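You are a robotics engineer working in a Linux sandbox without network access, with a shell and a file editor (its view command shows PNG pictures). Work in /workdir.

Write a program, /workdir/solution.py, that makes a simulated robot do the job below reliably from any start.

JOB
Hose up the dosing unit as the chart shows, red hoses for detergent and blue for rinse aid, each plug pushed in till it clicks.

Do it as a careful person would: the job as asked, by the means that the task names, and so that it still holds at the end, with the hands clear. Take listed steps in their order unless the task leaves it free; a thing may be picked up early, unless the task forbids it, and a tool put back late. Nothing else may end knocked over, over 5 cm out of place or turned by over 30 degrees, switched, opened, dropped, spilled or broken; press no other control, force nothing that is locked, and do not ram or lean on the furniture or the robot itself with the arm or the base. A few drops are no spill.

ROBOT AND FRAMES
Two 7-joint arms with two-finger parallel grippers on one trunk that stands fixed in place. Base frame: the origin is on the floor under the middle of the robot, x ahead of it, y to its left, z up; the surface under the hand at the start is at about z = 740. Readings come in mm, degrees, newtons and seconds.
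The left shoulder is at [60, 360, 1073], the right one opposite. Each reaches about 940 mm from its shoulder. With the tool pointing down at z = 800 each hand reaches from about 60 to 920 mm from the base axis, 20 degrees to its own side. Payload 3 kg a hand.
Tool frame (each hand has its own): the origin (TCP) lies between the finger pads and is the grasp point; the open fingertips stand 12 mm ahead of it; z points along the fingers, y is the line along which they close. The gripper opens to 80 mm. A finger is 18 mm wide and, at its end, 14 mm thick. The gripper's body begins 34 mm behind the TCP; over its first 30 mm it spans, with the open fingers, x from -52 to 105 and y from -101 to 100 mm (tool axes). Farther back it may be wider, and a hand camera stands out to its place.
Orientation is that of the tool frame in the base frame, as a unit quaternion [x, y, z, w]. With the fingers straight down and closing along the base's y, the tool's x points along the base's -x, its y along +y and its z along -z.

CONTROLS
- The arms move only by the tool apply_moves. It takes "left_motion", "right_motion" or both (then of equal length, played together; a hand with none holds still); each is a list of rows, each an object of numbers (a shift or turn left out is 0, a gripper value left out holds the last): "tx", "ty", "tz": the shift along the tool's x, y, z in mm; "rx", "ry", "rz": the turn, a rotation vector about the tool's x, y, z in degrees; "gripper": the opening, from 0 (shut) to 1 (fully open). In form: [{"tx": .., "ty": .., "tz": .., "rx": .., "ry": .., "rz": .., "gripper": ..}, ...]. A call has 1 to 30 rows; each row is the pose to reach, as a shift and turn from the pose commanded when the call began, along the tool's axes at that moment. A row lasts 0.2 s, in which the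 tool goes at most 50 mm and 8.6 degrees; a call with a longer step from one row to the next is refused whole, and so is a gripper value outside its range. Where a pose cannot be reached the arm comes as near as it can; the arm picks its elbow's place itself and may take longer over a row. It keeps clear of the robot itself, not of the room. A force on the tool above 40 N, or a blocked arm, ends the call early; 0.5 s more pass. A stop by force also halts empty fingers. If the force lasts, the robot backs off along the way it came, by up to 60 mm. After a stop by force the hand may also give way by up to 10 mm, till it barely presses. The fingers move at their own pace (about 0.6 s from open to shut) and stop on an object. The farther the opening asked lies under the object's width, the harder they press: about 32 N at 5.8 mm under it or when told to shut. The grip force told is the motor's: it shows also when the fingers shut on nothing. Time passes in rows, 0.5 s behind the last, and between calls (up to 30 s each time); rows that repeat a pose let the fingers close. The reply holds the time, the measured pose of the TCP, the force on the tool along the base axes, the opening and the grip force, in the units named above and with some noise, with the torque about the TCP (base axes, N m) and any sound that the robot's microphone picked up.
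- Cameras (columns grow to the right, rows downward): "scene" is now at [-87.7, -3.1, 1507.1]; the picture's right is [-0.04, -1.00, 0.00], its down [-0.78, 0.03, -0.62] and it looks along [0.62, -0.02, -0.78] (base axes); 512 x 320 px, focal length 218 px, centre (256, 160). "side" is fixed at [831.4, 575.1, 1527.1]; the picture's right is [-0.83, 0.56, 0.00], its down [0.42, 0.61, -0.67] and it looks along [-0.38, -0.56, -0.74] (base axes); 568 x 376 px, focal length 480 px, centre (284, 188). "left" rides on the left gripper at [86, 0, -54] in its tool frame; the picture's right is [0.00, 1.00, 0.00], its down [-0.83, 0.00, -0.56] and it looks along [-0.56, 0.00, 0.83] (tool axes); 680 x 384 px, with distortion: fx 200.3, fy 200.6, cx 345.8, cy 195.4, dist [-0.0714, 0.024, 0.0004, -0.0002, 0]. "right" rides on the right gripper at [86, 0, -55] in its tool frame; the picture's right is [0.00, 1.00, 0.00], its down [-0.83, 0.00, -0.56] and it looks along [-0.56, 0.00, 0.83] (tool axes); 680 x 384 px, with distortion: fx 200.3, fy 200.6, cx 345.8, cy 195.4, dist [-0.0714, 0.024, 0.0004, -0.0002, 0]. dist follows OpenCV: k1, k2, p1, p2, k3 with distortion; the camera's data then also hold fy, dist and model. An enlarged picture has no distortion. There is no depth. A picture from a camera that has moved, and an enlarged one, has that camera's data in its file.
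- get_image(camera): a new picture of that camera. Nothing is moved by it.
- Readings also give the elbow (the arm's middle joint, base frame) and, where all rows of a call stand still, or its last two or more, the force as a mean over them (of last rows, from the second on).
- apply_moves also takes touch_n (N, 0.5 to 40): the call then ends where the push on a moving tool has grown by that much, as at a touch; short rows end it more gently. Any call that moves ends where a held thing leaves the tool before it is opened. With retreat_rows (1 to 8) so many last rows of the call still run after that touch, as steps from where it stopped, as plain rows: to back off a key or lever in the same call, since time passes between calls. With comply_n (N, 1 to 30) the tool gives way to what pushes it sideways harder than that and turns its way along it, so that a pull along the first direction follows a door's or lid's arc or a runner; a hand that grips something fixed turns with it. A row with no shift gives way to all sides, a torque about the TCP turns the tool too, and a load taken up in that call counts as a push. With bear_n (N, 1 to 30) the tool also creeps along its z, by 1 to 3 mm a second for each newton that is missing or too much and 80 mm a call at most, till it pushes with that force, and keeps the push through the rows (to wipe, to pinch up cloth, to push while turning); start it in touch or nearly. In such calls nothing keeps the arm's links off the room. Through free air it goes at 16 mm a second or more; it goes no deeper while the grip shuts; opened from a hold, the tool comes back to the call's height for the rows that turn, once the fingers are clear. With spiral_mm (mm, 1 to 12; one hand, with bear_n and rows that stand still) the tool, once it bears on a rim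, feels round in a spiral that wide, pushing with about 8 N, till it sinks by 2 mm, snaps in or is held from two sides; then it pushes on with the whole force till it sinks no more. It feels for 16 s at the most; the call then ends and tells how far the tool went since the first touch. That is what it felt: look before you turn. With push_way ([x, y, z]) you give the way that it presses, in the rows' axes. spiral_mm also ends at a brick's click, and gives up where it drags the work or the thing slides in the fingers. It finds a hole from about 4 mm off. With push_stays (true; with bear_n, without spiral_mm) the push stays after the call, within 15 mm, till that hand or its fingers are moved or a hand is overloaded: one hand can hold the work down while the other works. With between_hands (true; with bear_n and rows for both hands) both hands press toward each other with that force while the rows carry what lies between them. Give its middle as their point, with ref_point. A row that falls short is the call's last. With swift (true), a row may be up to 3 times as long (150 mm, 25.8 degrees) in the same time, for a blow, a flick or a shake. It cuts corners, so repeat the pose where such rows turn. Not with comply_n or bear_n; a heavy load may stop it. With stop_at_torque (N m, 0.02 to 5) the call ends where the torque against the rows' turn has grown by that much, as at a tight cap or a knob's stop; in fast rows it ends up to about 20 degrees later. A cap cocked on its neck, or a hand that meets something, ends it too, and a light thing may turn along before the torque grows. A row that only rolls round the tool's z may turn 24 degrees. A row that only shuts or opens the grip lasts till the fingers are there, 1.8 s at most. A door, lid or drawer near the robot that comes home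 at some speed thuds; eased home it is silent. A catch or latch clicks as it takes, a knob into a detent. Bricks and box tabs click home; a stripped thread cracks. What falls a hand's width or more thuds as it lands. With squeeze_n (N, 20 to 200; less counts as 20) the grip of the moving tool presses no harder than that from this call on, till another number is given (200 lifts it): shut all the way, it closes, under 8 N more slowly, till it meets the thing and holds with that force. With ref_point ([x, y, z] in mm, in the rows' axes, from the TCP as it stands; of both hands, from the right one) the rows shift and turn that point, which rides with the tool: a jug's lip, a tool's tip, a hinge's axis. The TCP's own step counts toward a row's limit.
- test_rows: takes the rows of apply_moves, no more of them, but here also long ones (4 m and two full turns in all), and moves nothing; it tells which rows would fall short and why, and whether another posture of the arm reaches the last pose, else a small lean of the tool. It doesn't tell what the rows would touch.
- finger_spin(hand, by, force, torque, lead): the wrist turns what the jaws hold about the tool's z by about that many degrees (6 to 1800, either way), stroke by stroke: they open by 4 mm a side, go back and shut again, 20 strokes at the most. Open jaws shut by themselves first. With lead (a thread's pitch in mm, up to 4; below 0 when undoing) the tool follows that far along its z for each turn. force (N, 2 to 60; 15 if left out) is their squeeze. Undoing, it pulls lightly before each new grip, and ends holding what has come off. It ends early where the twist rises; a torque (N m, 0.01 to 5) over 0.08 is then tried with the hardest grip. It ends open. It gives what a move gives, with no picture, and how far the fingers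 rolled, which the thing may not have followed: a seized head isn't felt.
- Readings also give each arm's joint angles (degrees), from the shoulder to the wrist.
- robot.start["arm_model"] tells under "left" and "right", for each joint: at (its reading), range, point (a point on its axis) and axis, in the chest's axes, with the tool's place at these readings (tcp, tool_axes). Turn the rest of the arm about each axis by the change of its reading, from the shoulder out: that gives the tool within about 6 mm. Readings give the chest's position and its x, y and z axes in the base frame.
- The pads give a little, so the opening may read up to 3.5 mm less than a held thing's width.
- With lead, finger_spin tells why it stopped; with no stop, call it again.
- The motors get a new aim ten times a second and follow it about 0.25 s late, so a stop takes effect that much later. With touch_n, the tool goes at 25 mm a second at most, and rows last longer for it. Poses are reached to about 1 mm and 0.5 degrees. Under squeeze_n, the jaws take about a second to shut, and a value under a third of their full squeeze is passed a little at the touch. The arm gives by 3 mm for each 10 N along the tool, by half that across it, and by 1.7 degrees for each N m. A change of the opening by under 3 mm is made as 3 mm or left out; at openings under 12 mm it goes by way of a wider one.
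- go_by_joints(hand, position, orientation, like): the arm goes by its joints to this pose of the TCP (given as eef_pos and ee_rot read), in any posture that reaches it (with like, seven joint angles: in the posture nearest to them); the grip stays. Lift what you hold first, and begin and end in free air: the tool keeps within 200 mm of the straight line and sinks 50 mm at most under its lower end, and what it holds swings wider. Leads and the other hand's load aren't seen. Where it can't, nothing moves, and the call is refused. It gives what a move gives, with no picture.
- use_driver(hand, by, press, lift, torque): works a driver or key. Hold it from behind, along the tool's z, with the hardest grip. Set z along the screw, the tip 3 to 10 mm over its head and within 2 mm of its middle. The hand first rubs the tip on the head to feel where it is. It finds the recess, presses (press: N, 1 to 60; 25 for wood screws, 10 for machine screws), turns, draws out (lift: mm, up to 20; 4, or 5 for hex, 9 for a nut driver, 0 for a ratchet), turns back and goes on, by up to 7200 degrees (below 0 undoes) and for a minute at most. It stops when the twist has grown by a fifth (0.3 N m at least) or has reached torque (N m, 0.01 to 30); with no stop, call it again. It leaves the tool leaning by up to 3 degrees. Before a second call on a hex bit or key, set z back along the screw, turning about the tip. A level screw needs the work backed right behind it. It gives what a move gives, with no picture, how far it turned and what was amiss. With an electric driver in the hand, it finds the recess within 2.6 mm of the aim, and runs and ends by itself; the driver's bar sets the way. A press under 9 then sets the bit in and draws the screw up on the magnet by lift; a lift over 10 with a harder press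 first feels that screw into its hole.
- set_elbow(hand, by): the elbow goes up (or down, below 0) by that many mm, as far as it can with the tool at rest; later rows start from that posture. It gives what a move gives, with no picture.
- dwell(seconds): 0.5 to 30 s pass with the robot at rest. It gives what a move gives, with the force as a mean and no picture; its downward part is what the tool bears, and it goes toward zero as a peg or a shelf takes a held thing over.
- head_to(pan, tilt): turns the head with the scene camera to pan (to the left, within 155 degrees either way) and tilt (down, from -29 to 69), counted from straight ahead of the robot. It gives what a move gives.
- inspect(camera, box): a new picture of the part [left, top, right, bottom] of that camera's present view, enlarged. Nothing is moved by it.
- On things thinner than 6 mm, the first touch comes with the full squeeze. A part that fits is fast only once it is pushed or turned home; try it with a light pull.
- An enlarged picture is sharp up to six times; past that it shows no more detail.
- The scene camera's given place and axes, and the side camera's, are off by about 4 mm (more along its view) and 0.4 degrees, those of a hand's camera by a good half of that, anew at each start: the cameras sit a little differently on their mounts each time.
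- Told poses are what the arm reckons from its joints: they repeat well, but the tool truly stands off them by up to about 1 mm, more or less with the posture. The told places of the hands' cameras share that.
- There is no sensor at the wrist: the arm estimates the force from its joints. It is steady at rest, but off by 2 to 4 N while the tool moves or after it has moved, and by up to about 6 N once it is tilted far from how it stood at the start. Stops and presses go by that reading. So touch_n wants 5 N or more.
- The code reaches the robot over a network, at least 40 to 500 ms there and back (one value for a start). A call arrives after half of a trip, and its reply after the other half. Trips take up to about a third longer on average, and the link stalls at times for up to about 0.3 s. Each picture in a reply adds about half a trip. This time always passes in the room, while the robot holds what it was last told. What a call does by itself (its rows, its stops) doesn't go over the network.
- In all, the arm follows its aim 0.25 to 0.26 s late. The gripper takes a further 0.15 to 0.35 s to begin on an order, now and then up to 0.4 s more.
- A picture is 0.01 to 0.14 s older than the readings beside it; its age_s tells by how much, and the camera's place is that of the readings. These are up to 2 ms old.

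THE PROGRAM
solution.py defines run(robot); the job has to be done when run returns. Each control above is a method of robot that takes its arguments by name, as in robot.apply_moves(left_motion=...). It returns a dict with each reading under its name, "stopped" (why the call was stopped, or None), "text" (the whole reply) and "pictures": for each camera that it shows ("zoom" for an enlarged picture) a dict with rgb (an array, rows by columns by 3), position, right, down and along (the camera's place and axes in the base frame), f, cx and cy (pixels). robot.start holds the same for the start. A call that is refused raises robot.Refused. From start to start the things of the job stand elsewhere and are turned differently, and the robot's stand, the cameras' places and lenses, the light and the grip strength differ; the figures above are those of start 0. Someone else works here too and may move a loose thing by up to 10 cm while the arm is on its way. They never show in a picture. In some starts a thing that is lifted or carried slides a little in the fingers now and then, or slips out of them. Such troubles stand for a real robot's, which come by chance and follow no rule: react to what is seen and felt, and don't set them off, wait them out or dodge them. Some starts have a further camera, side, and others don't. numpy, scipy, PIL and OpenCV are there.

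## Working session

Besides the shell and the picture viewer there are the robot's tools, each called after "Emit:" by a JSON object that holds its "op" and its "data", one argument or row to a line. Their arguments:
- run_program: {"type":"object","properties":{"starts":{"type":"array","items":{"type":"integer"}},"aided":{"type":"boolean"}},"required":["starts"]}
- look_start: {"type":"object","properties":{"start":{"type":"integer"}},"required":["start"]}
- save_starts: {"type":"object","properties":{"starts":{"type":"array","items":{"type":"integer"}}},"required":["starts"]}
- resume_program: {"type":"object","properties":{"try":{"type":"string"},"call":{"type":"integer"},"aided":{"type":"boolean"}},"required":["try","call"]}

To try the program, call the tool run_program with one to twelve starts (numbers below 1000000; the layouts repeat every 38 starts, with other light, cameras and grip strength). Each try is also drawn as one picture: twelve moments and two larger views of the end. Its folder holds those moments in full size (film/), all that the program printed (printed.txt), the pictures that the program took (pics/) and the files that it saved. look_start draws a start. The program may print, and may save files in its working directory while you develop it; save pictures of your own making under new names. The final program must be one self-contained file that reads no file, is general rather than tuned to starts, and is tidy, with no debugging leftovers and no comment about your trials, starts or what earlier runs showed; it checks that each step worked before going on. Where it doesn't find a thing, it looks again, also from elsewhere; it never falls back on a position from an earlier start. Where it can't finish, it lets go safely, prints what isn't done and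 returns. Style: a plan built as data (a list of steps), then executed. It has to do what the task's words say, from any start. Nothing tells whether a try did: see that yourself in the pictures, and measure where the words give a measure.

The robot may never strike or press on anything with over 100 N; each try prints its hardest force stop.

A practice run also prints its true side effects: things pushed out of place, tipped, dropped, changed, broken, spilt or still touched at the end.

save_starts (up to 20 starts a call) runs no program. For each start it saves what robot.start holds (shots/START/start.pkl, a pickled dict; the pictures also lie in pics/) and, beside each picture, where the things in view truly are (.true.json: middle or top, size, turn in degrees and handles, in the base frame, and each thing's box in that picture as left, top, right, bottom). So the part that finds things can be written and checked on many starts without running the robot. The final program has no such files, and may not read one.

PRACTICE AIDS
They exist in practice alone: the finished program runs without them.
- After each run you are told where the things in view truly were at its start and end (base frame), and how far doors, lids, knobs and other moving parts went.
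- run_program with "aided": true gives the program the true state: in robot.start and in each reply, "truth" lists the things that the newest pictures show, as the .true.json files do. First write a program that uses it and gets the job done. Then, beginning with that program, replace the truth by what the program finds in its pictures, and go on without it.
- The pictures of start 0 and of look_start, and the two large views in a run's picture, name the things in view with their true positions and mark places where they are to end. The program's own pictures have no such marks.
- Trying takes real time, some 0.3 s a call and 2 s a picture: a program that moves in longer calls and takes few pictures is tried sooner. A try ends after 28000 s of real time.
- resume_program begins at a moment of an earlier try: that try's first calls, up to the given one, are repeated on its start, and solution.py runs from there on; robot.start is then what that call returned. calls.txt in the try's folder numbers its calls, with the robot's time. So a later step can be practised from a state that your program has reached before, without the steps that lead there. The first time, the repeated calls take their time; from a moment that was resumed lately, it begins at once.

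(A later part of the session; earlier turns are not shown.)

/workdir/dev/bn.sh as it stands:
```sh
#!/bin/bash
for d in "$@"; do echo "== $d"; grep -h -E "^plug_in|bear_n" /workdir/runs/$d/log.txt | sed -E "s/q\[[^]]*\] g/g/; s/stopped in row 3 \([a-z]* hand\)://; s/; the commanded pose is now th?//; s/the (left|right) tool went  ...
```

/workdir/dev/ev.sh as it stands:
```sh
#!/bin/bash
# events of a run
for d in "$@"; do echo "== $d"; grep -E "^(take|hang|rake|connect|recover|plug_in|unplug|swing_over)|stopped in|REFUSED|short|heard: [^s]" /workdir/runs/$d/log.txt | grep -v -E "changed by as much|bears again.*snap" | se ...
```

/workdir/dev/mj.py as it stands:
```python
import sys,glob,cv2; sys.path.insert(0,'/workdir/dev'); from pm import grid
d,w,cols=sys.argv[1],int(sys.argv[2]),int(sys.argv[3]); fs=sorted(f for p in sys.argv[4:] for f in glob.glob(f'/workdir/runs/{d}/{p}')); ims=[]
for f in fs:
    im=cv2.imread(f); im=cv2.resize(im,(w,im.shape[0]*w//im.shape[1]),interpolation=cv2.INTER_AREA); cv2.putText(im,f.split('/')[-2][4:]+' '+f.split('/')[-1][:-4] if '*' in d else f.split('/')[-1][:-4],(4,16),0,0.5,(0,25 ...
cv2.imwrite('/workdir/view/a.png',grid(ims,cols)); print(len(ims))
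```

Emit:
{"op": "run_program", "data": {
  "starts": [61,68,72,69,41,42,43,44,45,46,47,48]
}}

```text
start 61: the program ran to its end; ended at 562 s after 387 calls; force stops 0; side effects: none; picture: runs/018_start61/film.png
truly, at the start (base frame, mm): red hose middle [294.0, 135.0, 744.0]; red hose plug middle [295.0, 399.0, 748.0], turned -62.0 degrees; red hose plug middle [294.0, -128.0, 748.0], turned -79.0 degrees; blue hose middle [447.0, -124.0, 744.0]; blue hose plug middle [483.0, 137.0, 748.0], turned 34.0 degrees; blue hose plug middle [407.0, -383.0, 748.0], turned 33.0 degrees; red hose middle [416.0, -35.0, 746.0]; red hose plug middle [413.0, 228.0, 748.0], turned -90.0 degrees; red hose plug middle [457.0, -294.0, 749.0], turned 114.0 degrees; blue hose middle [446.0, 145.0, 744.0]; blue hose plug middle [491.0, 402.0, 748.0], turned 45.0 degrees; blue hose plug middle [377.0, -106.0, 748.0], turned -93.0 degrees; blanking plug middle [558.0, -235.0, 798.0], turned 90.0 degrees; hose chart middle [743.0, -58.0, 903.0], turned -105.0 degrees; stacking post middle [378.0, 480.0, 785.0], turned 90.0 degrees; cross divider middle [585.0, 567.0, 771.0], turned -90.0 degrees
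truly, at the end (base frame, mm): red hose middle [568.0, 143.0, 984.0]; red hose plug middle [550.0, 245.0, 875.0], turned 145.0 degrees; red hose plug middle [548.0, 110.0, 838.0], turned -10.0 degrees; blue hose middle [545.0, 146.0, 962.0]; blue hose plug middle [550.0, 325.0, 875.0], turned 52.0 degrees; blue hose plug middle [548.0, -14.0, 838.0], turned -10.0 degrees; red hose middle [558.0, -114.0, 924.0]; red hose plug middle [548.0, 54.0, 838.0], turned 5.0 degrees; red hose plug middle [558.0, -283.0, 798.0], turned -145.0 degrees; blue hose middle [613.0, -141.0, 928.0]; blue hose plug middle [548.0, -70.0, 838.0], turned 95.0 degrees; blue hose plug middle [558.0, -187.0, 798.0], turned 25.0 degrees; blanking plug middle [558.0, -235.0, 798.0], turned 90.0 degrees; hose chart middle [743.0, -58.0, 903.0], turned -105.0 degrees; stacking post middle [378.0, 480.0, 785.0], turned 90.0 degrees
All four hoses have clicked in and are seen in their sockets.
0HSH13H2

start 68: the program ran to its end; ended at 878 s after 594 calls; force stops 0; side effects: none; picture: runs/018_start68/film.png
truly, at the start (base frame, mm): red hose middle [281.0, 117.0, 744.0]; red hose plug middle [278.0, 381.0, 748.0], turned -61.0 degrees; red hose plug middle [285.0, -146.0, 748.0], turned -78.0 degrees; blue hose middle [455.0, -114.0, 745.0]; blue hose plug middle [481.0, 139.0, 749.0], turned 72.0 degrees; blue hose plug middle [449.0, -370.0, 748.0], turned -130.0 degrees; red hose middle [453.0, 57.0, 748.0]; red hose plug middle [483.0, 314.0, 748.0], turned 44.0 degrees; red hose plug middle [365.0, -169.0, 748.0], turned 33.0 degrees; blue hose middle [461.0, 109.0, 745.0]; blue hose plug middle [467.0, 370.0, 748.0], turned -92.0 degrees; blue hose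 plug middle [422.0, -145.0, 750.0], turned 68.0 degrees; blanking plug middle [558.0, -235.0, 798.0], turned 90.0 degrees; hose chart middle [740.0, 109.0, 903.0], turned -93.0 degrees; stacking post middle [378.0, 480.0, 785.0], turned 90.0 degrees; cross divider middle [585.0, 567.0, 771.0], turned -90.0 degrees
truly, at the end (base frame, mm): red hose middle [571.0, 143.0, 983.0]; red hose plug middle [550.0, 245.0, 875.0], turned 144.0 degrees; red hose plug middle [548.0, 110.0, 838.0], turned -10.0 degrees; blue hose middle [544.0, 140.0, 965.0]; blue hose plug middle [550.0, 325.0, 875.0], turned 141.0 degrees; blue hose plug middle [548.0, -14.0, 838.0], turned -10.0 degrees; red hose middle [581.0, -123.0, 921.0]; red hose plug middle [548.0, 54.0, 838.0], turned 95.0 degrees; red hose plug middle [558.0, -283.0, 798.0], turned 35.0 degrees; blue hose middle [618.0, -140.0, 923.0]; blue hose plug middle [548.0, -70.0, 838.0], turned 95.0 degrees; blue hose plug middle [558.0, -187.0, 798.0], turned 25.0 degrees; blanking plug middle [559.0, -235.0, 798.0], turned 90.0 degrees; hose chart middle [740.0, 109.0, 903.0], turned -93.0 degrees; stacking post middle [378.0, 480.0, 785.0], turned 90.0 degrees
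Trying anew: a plug has shifted in the fingers.
All four hoses have clicked in and are seen in their sockets.
0SSSSSSRHS1H32!2

start 72: the program ran to its end; ended at 496 s after 326 calls; force stops 0; side effects: none; picture: runs/018_start72/film.png
truly, at the start (base frame, mm): red hose middle [361.0, 142.0, 744.0]; red hose plug middle [389.0, 402.0, 748.0], turned 29.0 degrees; red hose plug middle [309.0, -114.0, 748.0], turned -101.0 degrees; blue hose middle [373.0, -31.0, 746.0]; blue hose plug middle [306.0, 222.0, 748.0], turned -44.0 degrees; blue hose plug middle [378.0, -290.0, 748.0], turned -106.0 degrees; red hose middle [430.0, -66.0, 745.0]; red hose plug middle [441.0, 197.0, 749.0], turned 88.0 degrees; red hose plug middle [419.0, -329.0, 748.0], turned -75.0 degrees; blue hose middle [449.0, 52.0, 744.0]; blue hose plug middle [411.0, 313.0, 748.0], turned -73.0 degrees; blue hose plug middle [487.0, -209.0, 748.0], turned -65.0 degrees; blanking plug middle [558.0, -235.0, 798.0], turned 90.0 degrees; hose chart middle [774.0, -101.0, 903.0], turned -101.0 degrees; stacking post middle [378.0, 480.0, 785.0], turned 90.0 degrees; cross divider middle [535.0, 567.0, 771.0], turned -90.0 degrees
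truly, at the end (base frame, mm): red hose middle [578.0, 143.0, 981.0]; red hose plug middle [550.0, 245.0, 875.0], turned 145.0 degrees; red hose plug middle [548.0, 110.0, 838.0], turned -10.0 degrees; blue hose middle [614.0, -152.0, 927.0]; blue hose plug middle [548.0, -70.0, 838.0], turned -175.0 degrees; blue hose plug middle [558.0, -187.0, 798.0], turned 26.0 degrees; red hose middle [586.0, -123.0, 917.0]; red hose plug middle [548.0, 54.0, 838.0], turned 95.0 degrees; red hose plug middle [558.0, -283.0, 798.0], turned 35.0 degrees; blue hose middle [559.0, 137.0, 964.0]; blue hose plug middle [550.0, 325.0, 875.0], turned 142.0 degrees; blue hose plug middle [548.0, -14.0, 838.0], turned -10.0 degrees; blanking plug middle [559.0, -235.0, 798.0], turned 90.0 degrees; hose chart middle [774.0, -101.0, 903.0], turned -101.0 degrees; stacking post middle [378.0, 480.0, 785.0], turned 90.0 degrees
All four hoses have clicked in and are seen in their sockets.
10H3H2

start 69: the program ran to its end; ended at 703 s after 467 calls; force stops 0; side effects: none; picture: runs/018_start69/film.png
truly, at the start (base frame, mm): red hose middle [304.0, 29.0, 744.0]; red hose plug middle [292.0, 292.0, 748.0], turned -59.0 degrees; red hose plug middle [315.0, -234.0, 748.0], turned -77.0 degrees; blue hose middle [450.0, -137.0, 744.0]; blue hose plug middle [482.0, 121.0, 748.0], turned -27.0 degrees; blue hose plug middle [435.0, -397.0, 748.0], turned 78.0 degrees; red hose middle [471.0, -61.0, 746.0]; red hose plug middle [437.0, 197.0, 748.0], turned 62.0 degrees; red hose plug middle [486.0, -318.0, 748.0], turned -149.0 degrees; blue hose middle [370.0, 96.0, 744.0]; blue hose plug middle [341.0, 358.0, 748.0], turned -55.0 degrees; blue hose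 plug middle [400.0, -166.0, 748.0], turned -73.0 degrees; blanking plug middle [558.0, -235.0, 798.0], turned 90.0 degrees; hose chart middle [757.0, -27.0, 903.0], turned -83.0 degrees; stacking post middle [378.0, 480.0, 785.0], turned 90.0 degrees; stacking post middle [378.0, 538.0, 785.0], turned 90.0 degrees
truly, at the end (base frame, mm): red hose middle [566.0, 143.0, 985.0]; red hose plug middle [550.0, 245.0, 875.0], turned 145.0 degrees; red hose plug middle [548.0, 110.0, 838.0], turned -10.0 degrees; blue hose middle [548.0, 143.0, 962.0]; blue hose plug middle [550.0, 325.0, 875.0], turned 52.0 degrees; blue hose plug middle [549.0, -14.0, 838.0], turned -10.0 degrees; red hose middle [593.0, -125.0, 915.0]; red hose plug middle [548.0, 54.0, 838.0], turned 95.0 degrees; red hose plug middle [558.0, -283.0, 798.0], turned 35.0 degrees; blue hose middle [622.0, -148.0, 920.0]; blue hose plug middle [548.0, -70.0, 838.0], turned -176.0 degrees; blue hose plug middle [558.0, -187.0, 798.0], turned 25.0 degrees; blanking plug middle [558.0, -235.0, 798.0], turned 90.0 degrees; hose chart middle [757.0, -27.0, 903.0], turned -83.0 degrees; stacking post middle [378.0, 480.0, 785.0], turned 90.0 degrees
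All four hoses have clicked in and are seen in their sockets.
0S1SSSRH3H2

start 41: the program ran to its end; ended at 635 s after 354 calls; force stops 0; side effects: none; picture: runs/018_start41/film.png
truly, at the start (base frame, mm): red hose middle [296.0, 122.0, 744.0]; red hose plug middle [312.0, 385.0, 748.0], turned -65.0 degrees; red hose plug middle [280.0, -141.0, 748.0], turned -83.0 degrees; blue hose middle [368.0, -53.0, 744.0]; blue hose plug middle [345.0, 209.0, 748.0], turned -57.0 degrees; blue hose plug middle [391.0, -316.0, 748.0], turned -74.0 degrees; red hose middle [432.0, -29.0, 744.0]; red hose plug middle [433.0, 235.0, 748.0], turned -62.0 degrees; red hose plug middle [431.0, -292.0, 748.0], turned -79.0 degrees; blue hose middle [479.0, -44.0, 744.0]; blue hose plug middle [469.0, 219.0, 748.0], turned -60.0 degrees; blue hose plug middle [489.0, -307.0, 748.0], turned -77.0 degrees; blanking plug middle [558.0, -235.0, 798.0], turned 90.0 degrees; hose chart middle [775.0, 85.0, 903.0], turned -79.0 degrees
truly, at the end (base frame, mm): red hose middle [570.0, 143.0, 983.0]; red hose plug middle [550.0, 245.0, 875.0], turned 145.0 degrees; red hose plug middle [548.0, 110.0, 838.0], turned -10.0 degrees; blue hose middle [621.0, -149.0, 921.0]; blue hose plug middle [548.0, -70.0, 838.0], turned -175.0 degrees; blue hose plug middle [558.0, -187.0, 798.0], turned 26.0 degrees; red hose middle [592.0, -124.0, 915.0]; red hose plug middle [548.0, 54.0, 838.0], turned 95.0 degrees; red hose plug middle [558.0, -283.0, 798.0], turned 36.0 degrees; blue hose middle [557.0, 138.0, 963.0]; blue hose plug middle [550.0, 325.0, 875.0], turned 142.0 degrees; blue hose plug middle [548.0, -14.0, 838.0], turned -10.0 degrees;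 blanking plug middle [558.0, -235.0, 798.0], turned 90.0 degrees; hose chart middle [775.0, 85.0, 903.0], turned -79.0 degrees; stacking post middle [378.0, 480.0, 785.0], turned 90.0 degrees
All four hoses have clicked in and are seen in their sockets.
01H3RH2

start 42: the program ran to its end; ended at 1579 s after 950 calls; force stops 0; side effects: du hose a on the floor; picture: runs/018_start42/film.png
truly, at the start (base frame, mm): red hose middle [491.0, -19.0, 745.0]; red hose plug middle [538.0, 240.0, 748.0], turned 19.0 degrees; red hose plug middle [425.0, -273.0, 749.0], turned 71.0 degrees; blue hose middle [438.0, -98.0, 744.0]; blue hose plug middle [423.0, 162.0, 748.0], turned 6.0 degrees; blue hose plug middle [464.0, -357.0, 748.0], turned 103.0 degrees; red hose middle [563.0, -189.0, 744.0]; red hose plug middle [582.0, 74.0, 748.0], turned -66.0 degrees; red hose plug middle [544.0, -452.0, 748.0], turned -83.0 degrees; blue hose middle [502.0, -85.0, 746.0]; blue hose plug middle [487.0, 178.0, 748.0], turned 81.0 degrees; blue hose plug middle [508.0, -349.0, 748.0], turned 15.0 degrees; blanking plug middle [658.0, -335.0, 798.0], turned 90.0 degrees; hose chart middle [860.0, -17.0, 903.0], turned -107.0 degrees; stacking post middle [478.0, 380.0, 785.0], turned 90.0 degrees
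truly, at the end (base frame, mm): red hose middle [700.0, 56.0, 971.0]; red hose plug middle [650.0, 145.0, 875.0], turned 55.0 degrees; red hose plug middle [648.0, 10.0, 838.0], turned -10.0 degrees; blue hose middle [708.0, -254.0, 932.0]; blue hose plug middle [648.0, -170.0, 838.0], turned -175.0 degrees; blue hose plug middle [658.0, -287.0, 798.0], turned 24.0 degrees; red hose middle [683.0, -225.0, 922.0]; red hose plug middle [648.0, -46.0, 838.0], turned -175.0 degrees; red hose plug middle [658.0, -383.0, 798.0], turned 36.0 degrees; blue hose middle [263.0, -198.0, 16.0]; blue hose plug middle [297.0, -440.0, 9.0], turned -69.0 degrees; blue hose plug middle [166.0, -48.0, 56.0], turned 9.0 degrees; blanking plug middle [658.0, -335.0, 798.0], turned 90.0 degrees; hose chart middle [860.0, -17.0, 903.0], turned -107.0 degrees; stacking post middle [478.0, 380.0, 785.0], turned 90.0 degrees
Trying anew: stopped (right hand): the held thing left the tool.
Trying anew: no hose can be taken.
Trying anew: no hose can be taken.
Trying anew: no hose can be taken.
Trying anew: no hose can be taken.
Trying anew: no hose can be taken.
Trying anew: no hose can be taken.
Trying anew: no hose can be taken.
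Trying anew: no hose can be taken.
Trying anew: no hose can be taken.
Trying anew: no hose can be taken.
Trying anew: no hose can be taken.
Trying anew: no hose can be taken.
Trying anew: no hose can be taken.
Trying anew: no hose can be taken.
Trying anew: no hose can be taken.
Trying anew: no hose can be taken.
Trying anew: no hose can be taken.
Trying anew: no hose can be taken.
Trying anew: no hose can be taken.
Trying anew: no hose can be taken.
Trying anew: no hose can be taken.
Trying anew: no hose can be taken.
Trying anew: no hose can be taken.
Trying anew: no hose can be taken.
Trying anew: no hose can be taken.
Trying anew: no hose can be taken.
Trying anew: no hose can be taken.
Trying anew: no hose can be taken.
Trying anew: no hose can be taken.
Trying anew: no hose can be taken.
Trying anew: no hose can be taken.
Trying anew: no hose can be taken.
Trying anew: no hose can be taken.
Not done: the blue hose between rinse CAN and rinse IN.
1!S1H0H3!!!!!!!!!!!!!!!!!!!!!!!!!!!!!!!!

start 43: the program ran to its end; ended at 643 s after 420 calls; force stops 0; side effects: none; picture: runs/018_start43/film.png
truly, at the start (base frame, mm): red hose middle [306.0, -48.0, 746.0]; red hose plug middle [297.0, 191.0, 748.0], turned -157.0 degrees; red hose plug middle [398.0, -289.0, 748.0], turned 25.0 degrees; blue hose middle [328.0, 9.0, 744.0]; blue hose plug middle [326.0, 271.0, 748.0], turned 5.0 degrees; blue hose plug middle [336.0, -255.0, 748.0], turned 65.0 degrees; red hose middle [492.0, -108.0, 744.0]; red hose plug middle [491.0, 156.0, 748.0], turned -34.0 degrees; red hose plug middle [489.0, -371.0, 748.0], turned -56.0 degrees; blue hose middle [467.0, -3.0, 744.0]; blue hose plug middle [482.0, 260.0, 748.0], turned -82.0 degrees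; blue hose plug middle [462.0, -267.0, 748.0], turned -86.0 degrees; hose chart middle [775.0, -14.0, 903.0], turned -102.0 degrees; blanking plug middle [558.0, -235.0, 798.0], turned 90.0 degrees; stacking post middle [378.0, 480.0, 785.0], turned 90.0 degrees; cross divider middle [585.0, 567.0, 771.0], turned -90.0 degrees
truly, at the end (base frame, mm): red hose middle [578.0, 143.0, 981.0]; red hose plug middle [550.0, 245.0, 875.0], turned 145.0 degrees; red hose plug middle [548.0, 110.0, 838.0], turned -10.0 degrees; blue hose middle [619.0, -161.0, 915.0]; blue hose plug middle [548.0, -70.0, 838.0], turned -175.0 degrees; blue hose plug middle [558.0, -187.0, 798.0], turned -65.0 degrees; red hose middle [589.0, -125.0, 919.0]; red hose plug middle [548.0, 54.0, 838.0], turned -175.0 degrees; red hose plug middle [558.0, -283.0, 798.0], turned 35.0 degrees; blue hose middle [555.0, 146.0, 961.0]; blue hose plug middle [550.0, 325.0, 875.0], turned 52.0 degrees; blue hose plug middle [548.0, -14.0, 838.0], turned -10.0 degrees; blanking plug middle [558.0, -235.0, 798.0], turned 90.0 degrees; stacking post middle [378.0, 480.0, 785.0], turned 90.0 degrees; hose chart middle [775.0, -14.0, 903.0], turned -102.0 degrees
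Trying anew: stopped in row 7 (right hand): the held thing left the tool.
All four hoses have clicked in and are seen in their sockets.
S01!1H3RH2

start 44: the program ran to its end; ended at 654 s after 383 calls; force stops 1, the hardest at 42 N; side effects: none; picture: runs/018_start44/film.png
truly, at the start (base frame, mm): red hose middle [342.0, 44.0, 744.0]; red hose plug middle [328.0, 307.0, 748.0], turned -31.0 degrees; red hose plug middle [361.0, -218.0, 748.0], turned -48.0 degrees; blue hose middle [381.0, -88.0, 744.0]; blue hose plug middle [393.0, 176.0, 748.0], turned -91.0 degrees; blue hose plug middle [356.0, -350.0, 748.0], turned -103.0 degrees; red hose middle [444.0, -132.0, 746.0]; red hose plug middle [516.0, 121.0, 748.0], turned 36.0 degrees; red hose plug middle [414.0, -392.0, 748.0], turned 18.0 degrees; blue hose middle [482.0, -63.0, 744.0]; blue hose plug middle [507.0, 198.0, 748.0], turned -83.0 degrees; blue hose plug middle [475.0, -326.0, 748.0], turned -75.0 degrees; blanking plug middle [608.0, -285.0, 798.0], turned 90.0 degrees; hose chart middle [812.0, 81.0, 903.0], turned -95.0 degrees; stacking post middle [428.0, 430.0, 785.0], turned 90.0 degrees
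truly, at the end (base frame, mm): red hose middle [614.0, 93.0, 985.0]; red hose plug middle [600.0, 195.0, 875.0], turned 145.0 degrees; red hose plug middle [598.0, 60.0, 838.0], turned -10.0 degrees; blue hose middle [669.0, -200.0, 923.0]; blue hose plug middle [598.0, -120.0, 838.0], turned -175.0 degrees; blue hose plug middle [608.0, -237.0, 798.0], turned 25.0 degrees; red hose middle [640.0, -175.0, 916.0]; red hose plug middle [598.0, 4.0, 838.0], turned 95.0 degrees; red hose plug middle [608.0, -333.0, 798.0], turned 35.0 degrees; blue hose middle [588.0, 89.0, 958.0]; blue hose plug middle [600.0, 275.0, 875.0], turned 52.0 degrees; blue hose plug middle [598.0, -64.0, 838.0], turned -10.0 degrees; blanking plug middle [608.0, -285.0, 798.0], turned 90.0 degrees; hose chart middle [812.0, 81.0, 903.0], turned -95.0 degrees; stacking post middle [428.0, 430.0, 785.0], turned 90.0 degrees
Trying anew: a plug has shifted in the fingers.
All four hoses have clicked in and are seen in their sockets.
10H3H2!2

start 45: the program ran to its end; ended at 566 s after 327 calls; force stops 0; side effects: none; picture: runs/018_start45/film.png
truly, at the start (base frame, mm): red hose middle [305.0, 51.0, 744.0]; red hose plug middle [305.0, 314.0, 748.0], turned -62.0 degrees; red hose plug middle [306.0, -213.0, 748.0], turned -79.0 degrees; blue hose middle [353.0, -59.0, 744.0]; blue hose plug middle [331.0, 204.0, 748.0], turned -57.0 degrees; blue hose plug middle [375.0, -321.0, 748.0], turned -74.0 degrees; red hose middle [477.0, -148.0, 744.0]; red hose plug middle [453.0, 115.0, 748.0], turned -56.0 degrees; red hose plug middle [500.0, -410.0, 748.0], turned -74.0 degrees; blue hose middle [434.0, 25.0, 744.0]; blue hose plug middle [473.0,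 285.0, 748.0], turned -92.0 degrees; blue hose plug middle [394.0, -236.0, 748.0], turned -100.0 degrees; blanking plug middle [558.0, -285.0, 798.0], turned 90.0 degrees; hose chart middle [774.0, 76.0, 903.0], turned -86.0 degrees; cross divider middle [585.0, 517.0, 771.0], turned -90.0 degrees; cross divider middle [535.0, 517.0, 771.0], turned -90.0 degrees
truly, at the end (base frame, mm): red hose middle [587.0, 94.0, 977.0]; red hose plug middle [550.0, 195.0, 875.0], turned 145.0 degrees; red hose plug middle [548.0, 60.0, 838.0], turned -10.0 degrees; blue hose middle [604.0, -203.0, 935.0]; blue hose plug middle [548.0, -120.0, 838.0], turned -175.0 degrees; blue hose plug middle [558.0, -237.0, 798.0], turned 25.0 degrees; red hose middle [579.0, -173.0, 920.0]; red hose plug middle [548.0, 4.0, 838.0], turned 95.0 degrees; red hose plug middle [558.0, -333.0, 798.0], turned 35.0 degrees; blue hose middle [564.0, 95.0, 959.0]; blue hose plug middle [550.0, 275.0, 875.0], turned 52.0 degrees; blue hose plug middle [548.0, -64.0, 838.0], turned -10.0 degrees; blanking plug middle [558.0, -285.0, 798.0], turned 90.0 degrees; hose chart middle [774.0, 76.0, 903.0], turned -86.0 degrees; stacking post middle [378.0, 430.0, 785.0], turned 90.0 degrees
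All four hoses have clicked in and are seen in their sockets.
01H2H3

start 46: the program ran to its end; ended at 635 s after 360 calls; force stops 0; side effects: none; picture: runs/018_start46/film.png
truly, at the start (base frame, mm): red hose middle [400.0, -29.0, 744.0]; red hose plug middle [407.0, 234.0, 748.0], turned -63.0 degrees; red hose plug middle [393.0, -293.0, 748.0], turned -81.0 degrees; blue hose middle [458.0, -178.0, 744.0]; blue hose plug middle [443.0, 85.0, 748.0], turned -59.0 degrees; blue hose plug middle [472.0, -441.0, 748.0], turned -76.0 degrees; red hose middle [586.0, -186.0, 744.0]; red hose plug middle [568.0, 77.0, 748.0], turned -80.0 degrees; red hose plug middle [613.0, -449.0, 748.0], turned -75.0 degrees; blue hose middle [559.0, -98.0, 744.0]; blue hose plug middle [557.0, 166.0, 748.0], turned -59.0 degrees; blue hose plug middle [561.0, -361.0, 748.0], turned -71.0 degrees; blanking plug middle [658.0, -285.0, 798.0], turned 90.0 degrees; stacking post middle [478.0, 430.0, 785.0], turned 90.0 degrees; hose chart middle [833.0, -110.0, 903.0], turned -82.0 degrees; stacking post middle [478.0, 488.0, 785.0], turned 90.0 degrees
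truly, at the end (base frame, mm): red hose middle [679.0, 94.0, 981.0]; red hose plug middle [650.0, 195.0, 875.0], turned 145.0 degrees; red hose plug middle [648.0, 60.0, 838.0], turned -10.0 degrees; blue hose middle [719.0, -200.0, 923.0]; blue hose plug middle [648.0, -120.0, 838.0], turned -175.0 degrees; blue hose plug middle [658.0, -237.0, 798.0], turned 26.0 degrees; red hose middle [692.0, -175.0, 918.0]; red hose plug middle [648.0, 4.0, 838.0], turned -175.0 degrees; red hose plug middle [658.0, -333.0, 798.0], turned 35.0 degrees; blue hose middle [657.0, 95.0, 961.0]; blue hose plug middle [650.0, 275.0, 875.0], turned 52.0 degrees; blue hose plug middle [649.0, -64.0, 838.0], turned -10.0 degrees; blanking plug middle [658.0, -285.0, 798.0], turned 90.0 degrees; hose chart middle [833.0, -110.0, 903.0], turned -82.0 degrees; stacking post middle [478.0, 430.0, 785.0], turned 90.0 degrees
Trying anew: the hose no longer lies where it was seen.
All four hoses have clicked in and are seen in their sockets.
01H3H!H2

start 47: the program ran to its end; ended at 665 s after 462 calls; force stops 0; side effects: none; picture: runs/018_start47/film.png
truly, at the start (base frame, mm): red hose middle [279.0, 40.0, 744.0]; red hose plug middle [283.0, 304.0, 748.0], turned -63.0 degrees; red hose plug middle [276.0, -223.0, 748.0], turned -80.0 degrees; blue hose middle [349.0, -46.0, 744.0]; blue hose plug middle [338.0, 218.0, 748.0], turned -87.0 degrees; blue hose plug middle [374.0, -310.0, 748.0], turned -79.0 degrees; red hose middle [471.0, -83.0, 744.0]; red hose plug middle [458.0, 180.0, 748.0], turned -59.0 degrees; red hose plug middle [484.0, -346.0, 748.0], turned -76.0 degrees; blue hose middle [403.0, 137.0, 744.0]; blue hose plug middle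 [420.0, 399.0, 748.0], turned -1.0 degrees; blue hose plug middle [386.0, -126.0, 748.0], turned 16.0 degrees; blanking plug middle [558.0, -235.0, 798.0], turned 90.0 degrees; hose chart middle [718.0, 12.0, 903.0], turned -100.0 degrees
truly, at the end (base frame, mm): red hose middle [588.0, 142.0, 976.0]; red hose plug middle [550.0, 245.0, 875.0], turned 144.0 degrees; red hose plug middle [548.0, 110.0, 838.0], turned -10.0 degrees; blue hose middle [611.0, -152.0, 931.0]; blue hose plug middle [548.0, -70.0, 838.0], turned -175.0 degrees; blue hose plug middle [558.0, -187.0, 798.0], turned 25.0 degrees; red hose middle [584.0, -125.0, 922.0]; red hose plug middle [548.0, 54.0, 838.0], turned -175.0 degrees; red hose plug middle [558.0, -283.0, 798.0], turned 36.0 degrees; blue hose middle [573.0, 139.0, 960.0]; blue hose plug middle [550.0, 325.0, 875.0], turned 141.0 degrees; blue hose plug middle [548.0, -14.0, 838.0], turned -10.0 degrees; blanking plug middle [559.0, -235.0, 798.0], turned 89.0 degrees; hose chart middle [718.0, 12.0, 903.0], turned -100.0 degrees; stacking post middle [378.0, 480.0, 785.0], turned 90.0 degrees
Trying anew: a plug has shifted in the fingers.
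Trying anew: a plug has shifted in the fingers.
All four hoses have clicked in and are seen in their sockets.
01!u1H2!2H3

start 48: the program ran to its end; ended at 659 s after 404 calls; force stops 0; side effects: none; picture: runs/018_start48/film.png
truly, at the start (base frame, mm): red hose middle [312.0, 108.0, 744.0]; red hose plug middle [343.0, 370.0, 748.0], turned -82.0 degrees; red hose plug middle [291.0, -155.0, 748.0], turned -89.0 degrees; blue hose middle [332.0, 34.0, 744.0]; blue hose plug middle [350.0, 297.0, 748.0], turned -79.0 degrees; blue hose plug middle [304.0, -228.0, 748.0], turned -93.0 degrees; red hose middle [458.0, 32.0, 746.0]; red hose plug middle [477.0, 294.0, 748.0], turned -96.0 degrees; red hose plug middle [449.0, -231.0, 748.0], turned -96.0 degrees; blue hose middle [443.0, 105.0, 744.0]; blue hose plug middle [413.0, 356.0, 748.0], turned -100.0 degrees; blue hose plug middle [491.0, -146.0, 748.0], turned 115.0 degrees; blanking plug middle [558.0, -235.0, 798.0], turned 90.0 degrees; hose chart middle [784.0, -38.0, 903.0], turned -92.0 degrees; stacking post middle [378.0, 480.0, 785.0], turned 90.0 degrees; stacking post middle [378.0, 538.0, 785.0], turned 90.0 degrees
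truly, at the end (base frame, mm): red hose middle [574.0, 143.0, 982.0]; red hose plug middle [550.0, 245.0, 875.0], turned 145.0 degrees; red hose plug middle [548.0, 110.0, 838.0], turned -10.0 degrees; blue hose middle [628.0, -138.0, 915.0]; blue hose plug middle [548.0, -70.0, 838.0], turned -175.0 degrees; blue hose plug middle [558.0, -187.0, 798.0], turned 25.0 degrees; red hose middle [592.0, -122.0, 918.0]; red hose plug middle [547.0, 54.0, 838.0], turned -175.0 degrees; red hose plug middle [558.0, -283.0, 798.0], turned 35.0 degrees; blue hose middle [556.0, 141.0, 965.0]; blue hose plug middle [550.0, 325.0, 875.0], turned 141.0 degrees; blue hose plug middle [548.0, -14.0, 838.0], turned -10.0 degrees; blanking plug middle [558.0, -235.0, 798.0], turned 90.0 degrees; stacking post middle [378.0, 480.0, 785.0], turned 90.0 degrees; hose chart middle [784.0, -38.0, 903.0], turned -92.0 degrees
All four hoses have clicked in and are seen in their sockets.
H01HS3SS2
```

```bash
cd /workdir; python dev/mj.py '018_start42' 520 3 'd0?_*.jpg' 'd10_*'; W=170 dev/ev.sh 018_start42 | head -24; grep -n "thud" runs/018_start42/log.txt | cut -c1-250
```

```text
10
== 018_start42
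connect  
take left (([486.6, 177.3, 748.5]), ([-0.1, 1. , 0. ]), 17, (43, 0, 1, 10, 0, 0))
take right (([ 507.4, -347.7, 748.5]), ([ 0., -1., 0.]), 17, (43, 0, 1, 10, 0, 0))
plug_in right BOILER 25
 #53 78s go_by r [ 525.2 -336.7 945.5] q[ 13 -4 -17 147 60 38 -112] g0.0 F[1 1 0] stopped (right hand): the held thing left the tool; the commanded pose is now the measur
recover
hang left (([397.7, 280.3, 748.5]), ([-0., 1., 0.]), 17, (43, 0, 1, 10, 0, 0))
 #71 116s apply l [397.6 270.2 857.8] q[ 21 6 8 149 -43 59 -24] g29.2 F[ 1 0 -1] heard: thud, thud, thud, thud
take right (([ 422.9, -271.9, 748.5]), ([-0.3, -1. , 0. ]), 17, (0, 0, 1, 0, 0, 0))
swing_over right (([ 507.3, -289.4, 748.5]), ([-0., -1., 0.]), 17, (0, 0, 1, 0, 0, 0)) 
connect  
take left (([422.3, 162.4, 748.5]), ([-0., 1., 0.]), 17, (43, 0, 1, 10, 0, 0))
take right (([ 463. , -356.6, 748.5]), ([ 0., -1., 0.]), 17, (43, 0, 1, 10, 0, 0))
plug_in right BOILER 25
plug_in left rinse OUT 5
take right (([ 507. , -292.6, 748.5]), ([-0., -1., 0.]), 17, (0, 0, 1, 0, 0, 0))
hang right (([ 457. , -369.7, 748.5]), ([ 0., -1., 0.]), 17, (0, 0, 1, 0, 0, 0))
connect  
take left (([454.6, 152.2, 748.5]), ([0., 1., 0.]), 17, (43, 0, 1, 10, 0, 0))
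take right (([ 456.1, -373.7, 748.5]), ([ 0., -1., 0.]), 17, (43, 0, 1, 10, 0, 0))
plug_in left detergent CAN -35
plug_in right detergent IN -10
take right (([ 544.9, -451.3, 748.5]), ([-0.1, -1. , 0. ]), 17, (0, 0, 1, 0, 0, 0))
45:  #53 78s go_by r [ 525.2 -336.7  945.5] q[  13   -4  -17  147   60   38 -112] g0.0 F[1 1 0]  stopped (right hand): the held thing left the tool; the commanded pose is now the measured one heard: thud
66:  #71 116s apply l [397.6 270.2 857.8] q[ 21   6   8 149 -43  59 -24] g29.2 F[ 1  0 -1]   heard: thud, thud, thud, thud
```

View /workdir/view/a.png

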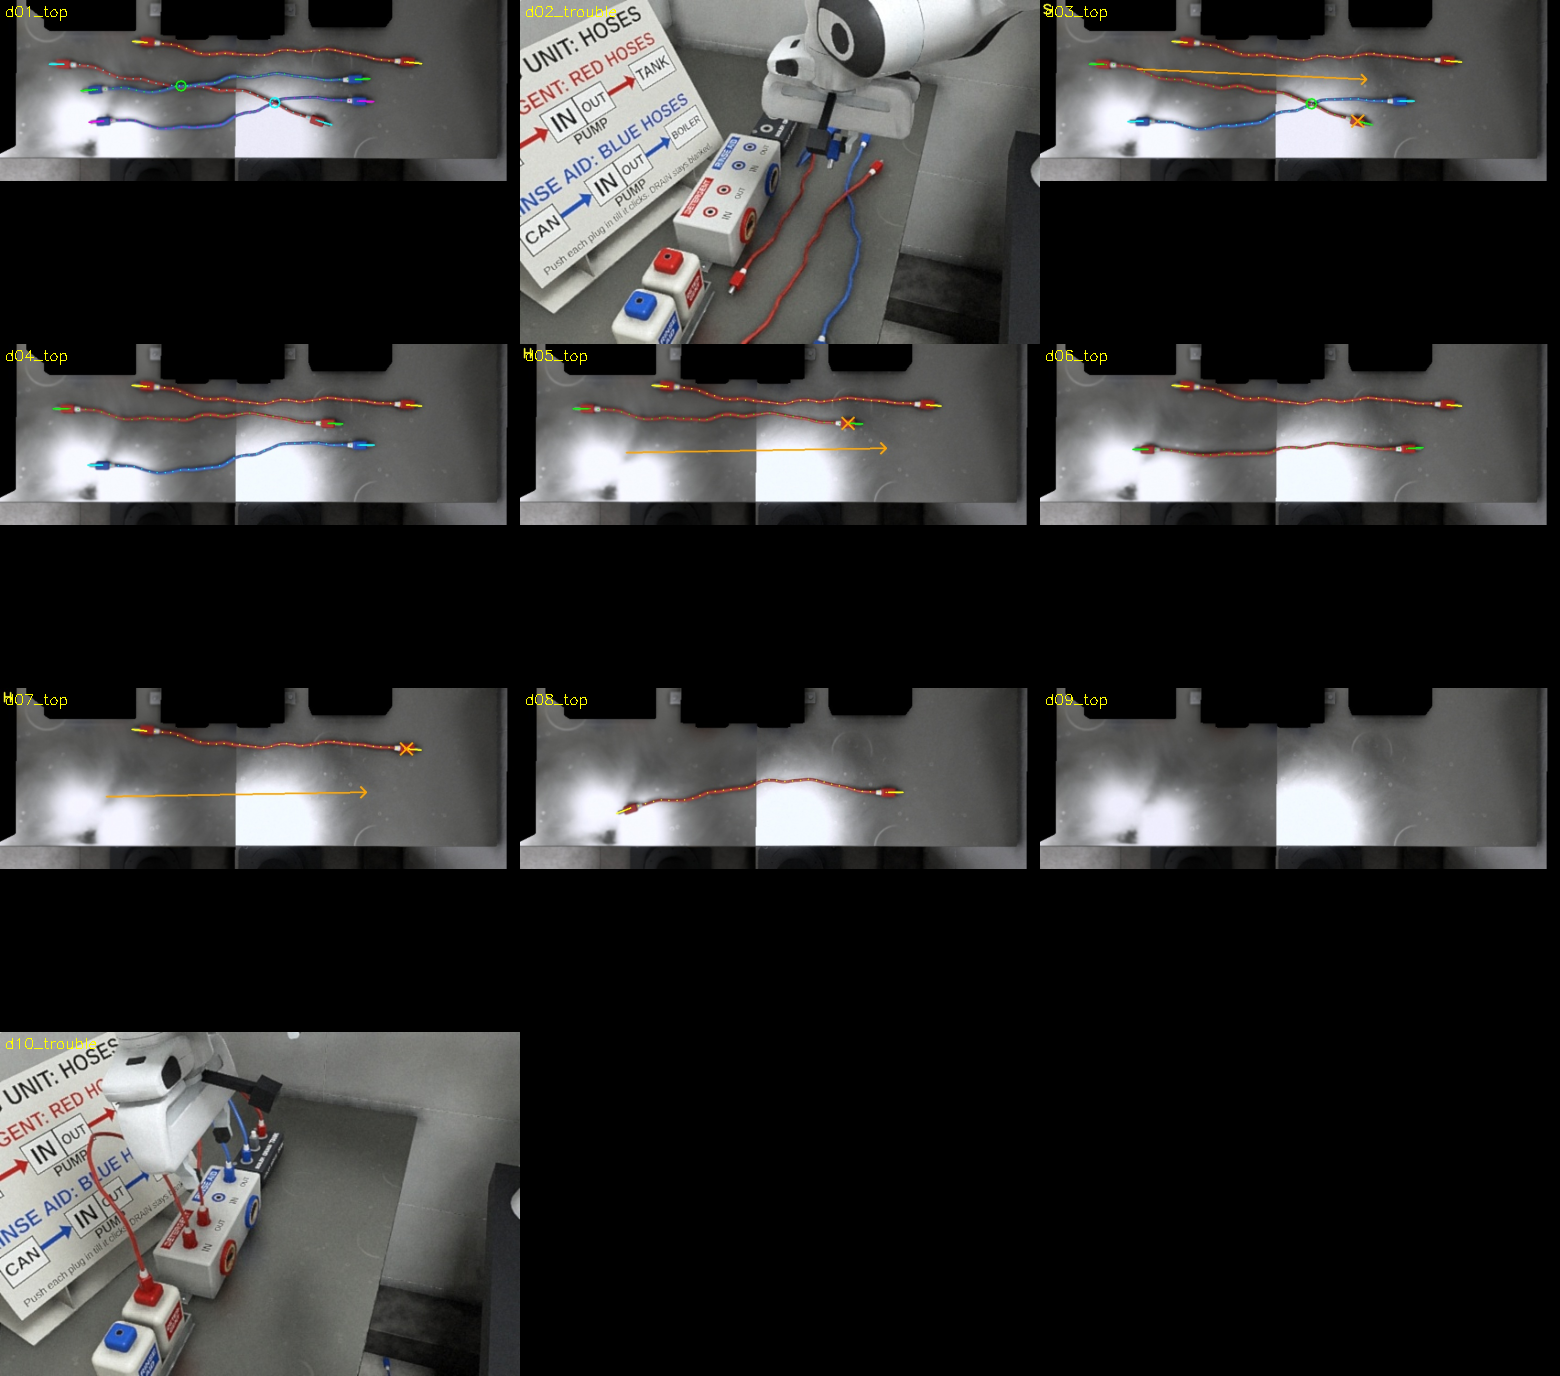

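```bash
cd /workdir && sed -n '40,68p' runs/018_start42/log.txt | cut -c1-130; head -c 600 runs/018_start42/log.txt | grep pump | cut -c1-200; ls runs/018_start42/film | tr '\n' ' '; grep -h "^hang.*(43" runs/01[568]*/log.txt | wc -l
```

```text
  #49 73s apply l [456.4 -26.3 980.8] q[ 20   7  24 123  -4  49 -42] g16.2 F[ 1  0 -1] r [ 457.8 -365.6  980.3] q[  4 -18  -5 153 
   grip left [40.5 10.   6.5]
plug_in right BOILER 25
   grip right [42.5  9.9  8.2]
  #52 77s go_by r [ 501.  -349.5  956. ] q[  11   -8  -16  148   38   40 -102] g16.2 F[0 1 0]  
  #53 78s go_by r [ 525.2 -336.7  945.5] q[  13   -4  -17  147   60   38 -112] g0.0 F[1 1 0]  stopped (right hand): the held thing
recover
  #55 81s dwell  
  #56 83s apply r [ 524.7 -336.2  945.6] q[  14   -4  -17  147   60   38 -112] g29.2 F[0 1 0]  
  #57 84s apply r [ 516.7 -336.4  945.4] q[  13   -5  -17  148   60   37 -112] g29.2 F[0 0 0]  
  #58 86s apply r [ 516.8 -336.4  945.4] q[  13   -5  -17  148   60   37 -112] g79.6 F[0 0 0]  
park right
  #59 88s go_by r [ 496.9 -409.1 1013. ] q[  0 -14 -13 144  27  51 -84] g79.6 F[ 0  1 -1]  
  #60 90s go_by r [ 477.3 -480.2 1079.9] q[-11 -20  -4 138  -1  61 -59] g79.6 F[ 1  0 -1]  
hang left (array([397.7, 280.3, 748.5]), array([-0.,  1.,  0.]), 17, (43, 0, 1, 10, 0, 0))
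  #61 92s go_by l [403.2 139.8 993.1] q[ 22   1  23 130 -28  84 -30] g16.2 F[2 0 0]  
  #62 94s go_by l [ 405.9   61.2 1136.9] q[ 34   4  18 103 -24 109 -33] g16.2 F[ 1  0 -1]  
  #63 96s go_by l [ 408.8  -17.4 1281. ] q[ 44  15  14  67 -23 126 -37] g16.2 F[1 0 0]  
  #64 102s dwell  
  #65 104s apply l [ 406.4   38.2 1203. ] q[ 40   4  13  94 -23 114 -36] g16.2 F[1 0 0]  
  #66 106s go_by l [405.1  86.6 966.7] q[ 31  10  18 122 -27  85 -25] g16.2 F[ 1  0 -1]  
  #67 109s apply l [398.  270.1 780.8] q[ 21  20   6 145 -50  52 -14] g16.2 F[0 0 0]  
  #68 111s apply l [398.1 269.2 757.8] q[ 22  24   5 143 -53  51 -11] g16.2 F[2 0 0] ['touch_n'] 
let_go left  29
  #69 112s apply l [398.1 269.6 757.8] q[ 22  24   5 143 -53  51 -12] g29.2 F[1 0 0]  
  #70 114s apply l [398.  269.9 787.9] q[ 21  18   6 146 -50  53 -15] g29.2 F[0 0 0]  
  #71 116s apply l [397.6 270.2 857.8] q[ 21   6   8 149 -43  59 -24] g29.2 F[ 1  0 -1]   heard: thud, thud, thud, thud
  #72 117s apply l [397.7 270.1 857.6] q[ 21   6   8 149 -43  59 -24] g79.9 F[ 1  0 -1]  
survey 0
00_0s.png 01_45s.png 02_90s.png 03_145s.png 04_230s.png 05_360s.png 06_555s.png 07_683s.png 08_844s.png 09_1041s.png 10_1283s.png 11_1579s.png 15
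```

```bash
cd /workdir && grep -h -B3 "grip bad" runs/018_*/log.txt | cut -c1-170; grep -h "limit" runs/018_*/log.txt | cut -c1-330; dev/bn.sh $(cd runs; ls -d 018_*) | grep -v snap | grep -v ==;  grep -h "^   grip [lr]" runs/018_*/log.txt | sed 's/.*\[ *//' | awk '{printf "%d\n",$1+0.5}' | sort -n | uniq -c | tr '\n' ';' | tr -s ' '; python dev/mj.py '018_*' 400 3 'd*shift*' 'd*close*'
```

```text
  #294 504s go_by l [494.6 333.5 983.3] q[  18  -16  -23  155   64   36 -112] g4.5 F[ 0 -2 -1]  
  #295 506s go_by l [538.5 322.5 984. ] q[  24  -10  -22  150  102   25 -130] g4.5 F[ 0 -2 -3]  
  #296 507s apply l [595.1 279.1 936. ] q[  26    6  -19  138  116   29 -138] g4.5 F[ 1 -1  2]  
   grip bad [-15.6  -3.4  22.2]
--
  #125 170s go_by l [453.2 -39.1 955.7] q[ 93   9 -46 133 -21  28  51] g16.1 F[-1  1  0]  
  #126 172s go_by l [471.2 -76.9 948.1] q[124  43 -74 132 -25  11  93] g16.1 F[-2 -1  0]  
  #127 173s apply l [539.3 -69.7 897.6] q[106  50 -64 124 -24   4  92] g16.1 F[-2 -2  1]  
   grip bad [34.6  9.7  9. ]
--
  #284 402s apply l [345.2 229.  780.9] q[ 29  17   9 151 -54  51 -11] g16.1 F[-1 -2  2] r [ 357.7 -255.9  781.3] q[ 24  17   8 151 -52  51 -11] g16.1 F[ 0  0 -1]  
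  #285 403s apply l [344.9 219.9 826.6] q[ 29   8  11 153 -47  55 -18] g16.1 F[-3 -1  1] r [ 357.9 -247.   826.6] q[ 24   8  10 153 -45  55 -17] g16.1 F[ 0 -1 -1]  
  #286 406s apply l [399.4 404.7 979.9] q[ 17 -32 -27 161 -18  48 -83] g16.1 F[0 0 0] r [399.4  65.4 980.1] q[ 29   6  21 125  -3  48 -35] g16.1 F[0 0 0]  
   grip bad [36.8 10.7  6.6]
--
  #508 751s apply l [349.2 133.3 781.2] q[ 32  25  14 135 -34  62  -9] g16.2 F[ 0 -1 -2] r [ 364.9 -354.6  780.9] q[ 16  15   0 154 -53  47 -12] g16.2 F[ 0  1 -3]  
  #509 752s apply l [349.3 124.4 825.7] q[ 32  19  16 135 -30  67 -12] g16.2 F[ 0 -1 -1] r [ 364.6 -344.8  825.7] q[ 17   6   1 156 -47  53 -18] g16.2 F[ 0  0 -2]  
  #510 756s apply l [399.5 403.8 981.4] q[ 12 -31 -21 162 -15  48 -85] g16.2 F[0 0 0] r [398.   65.7 980. ] q[ 32   6  19 125  -2  48 -36] g16.2 F[0 0 0]  
   grip bad [25.9  9.3 14.2]
  #314 533s apply r [ 407.7 -298.6  757.5] q[ 11  24  11 145 -62  51 -11] g29.4 F[ 0 -1  1]  stopped in row 1 (left hand): the force on the tool passed its limit at 42 N (the readings are from after the 
BOILER 25  #114 196s r [ 549.3 -191.2 815. ] g16.3 F[-2 0 0] sank : [-1.9, -1.9, -4.5]
rinse OUT  #134 239s l [538.2 -69.7 855.4] g16.3 F[2 0 0] sank : [-2.6, 0.4, -4.7]
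 3 38; 8 39; 11 40; 3 41; 16 42; 88 43; 50 44; 6 45; 13 46; 12 47; 22 48; 8 49; 4 50; 1 51;5
```

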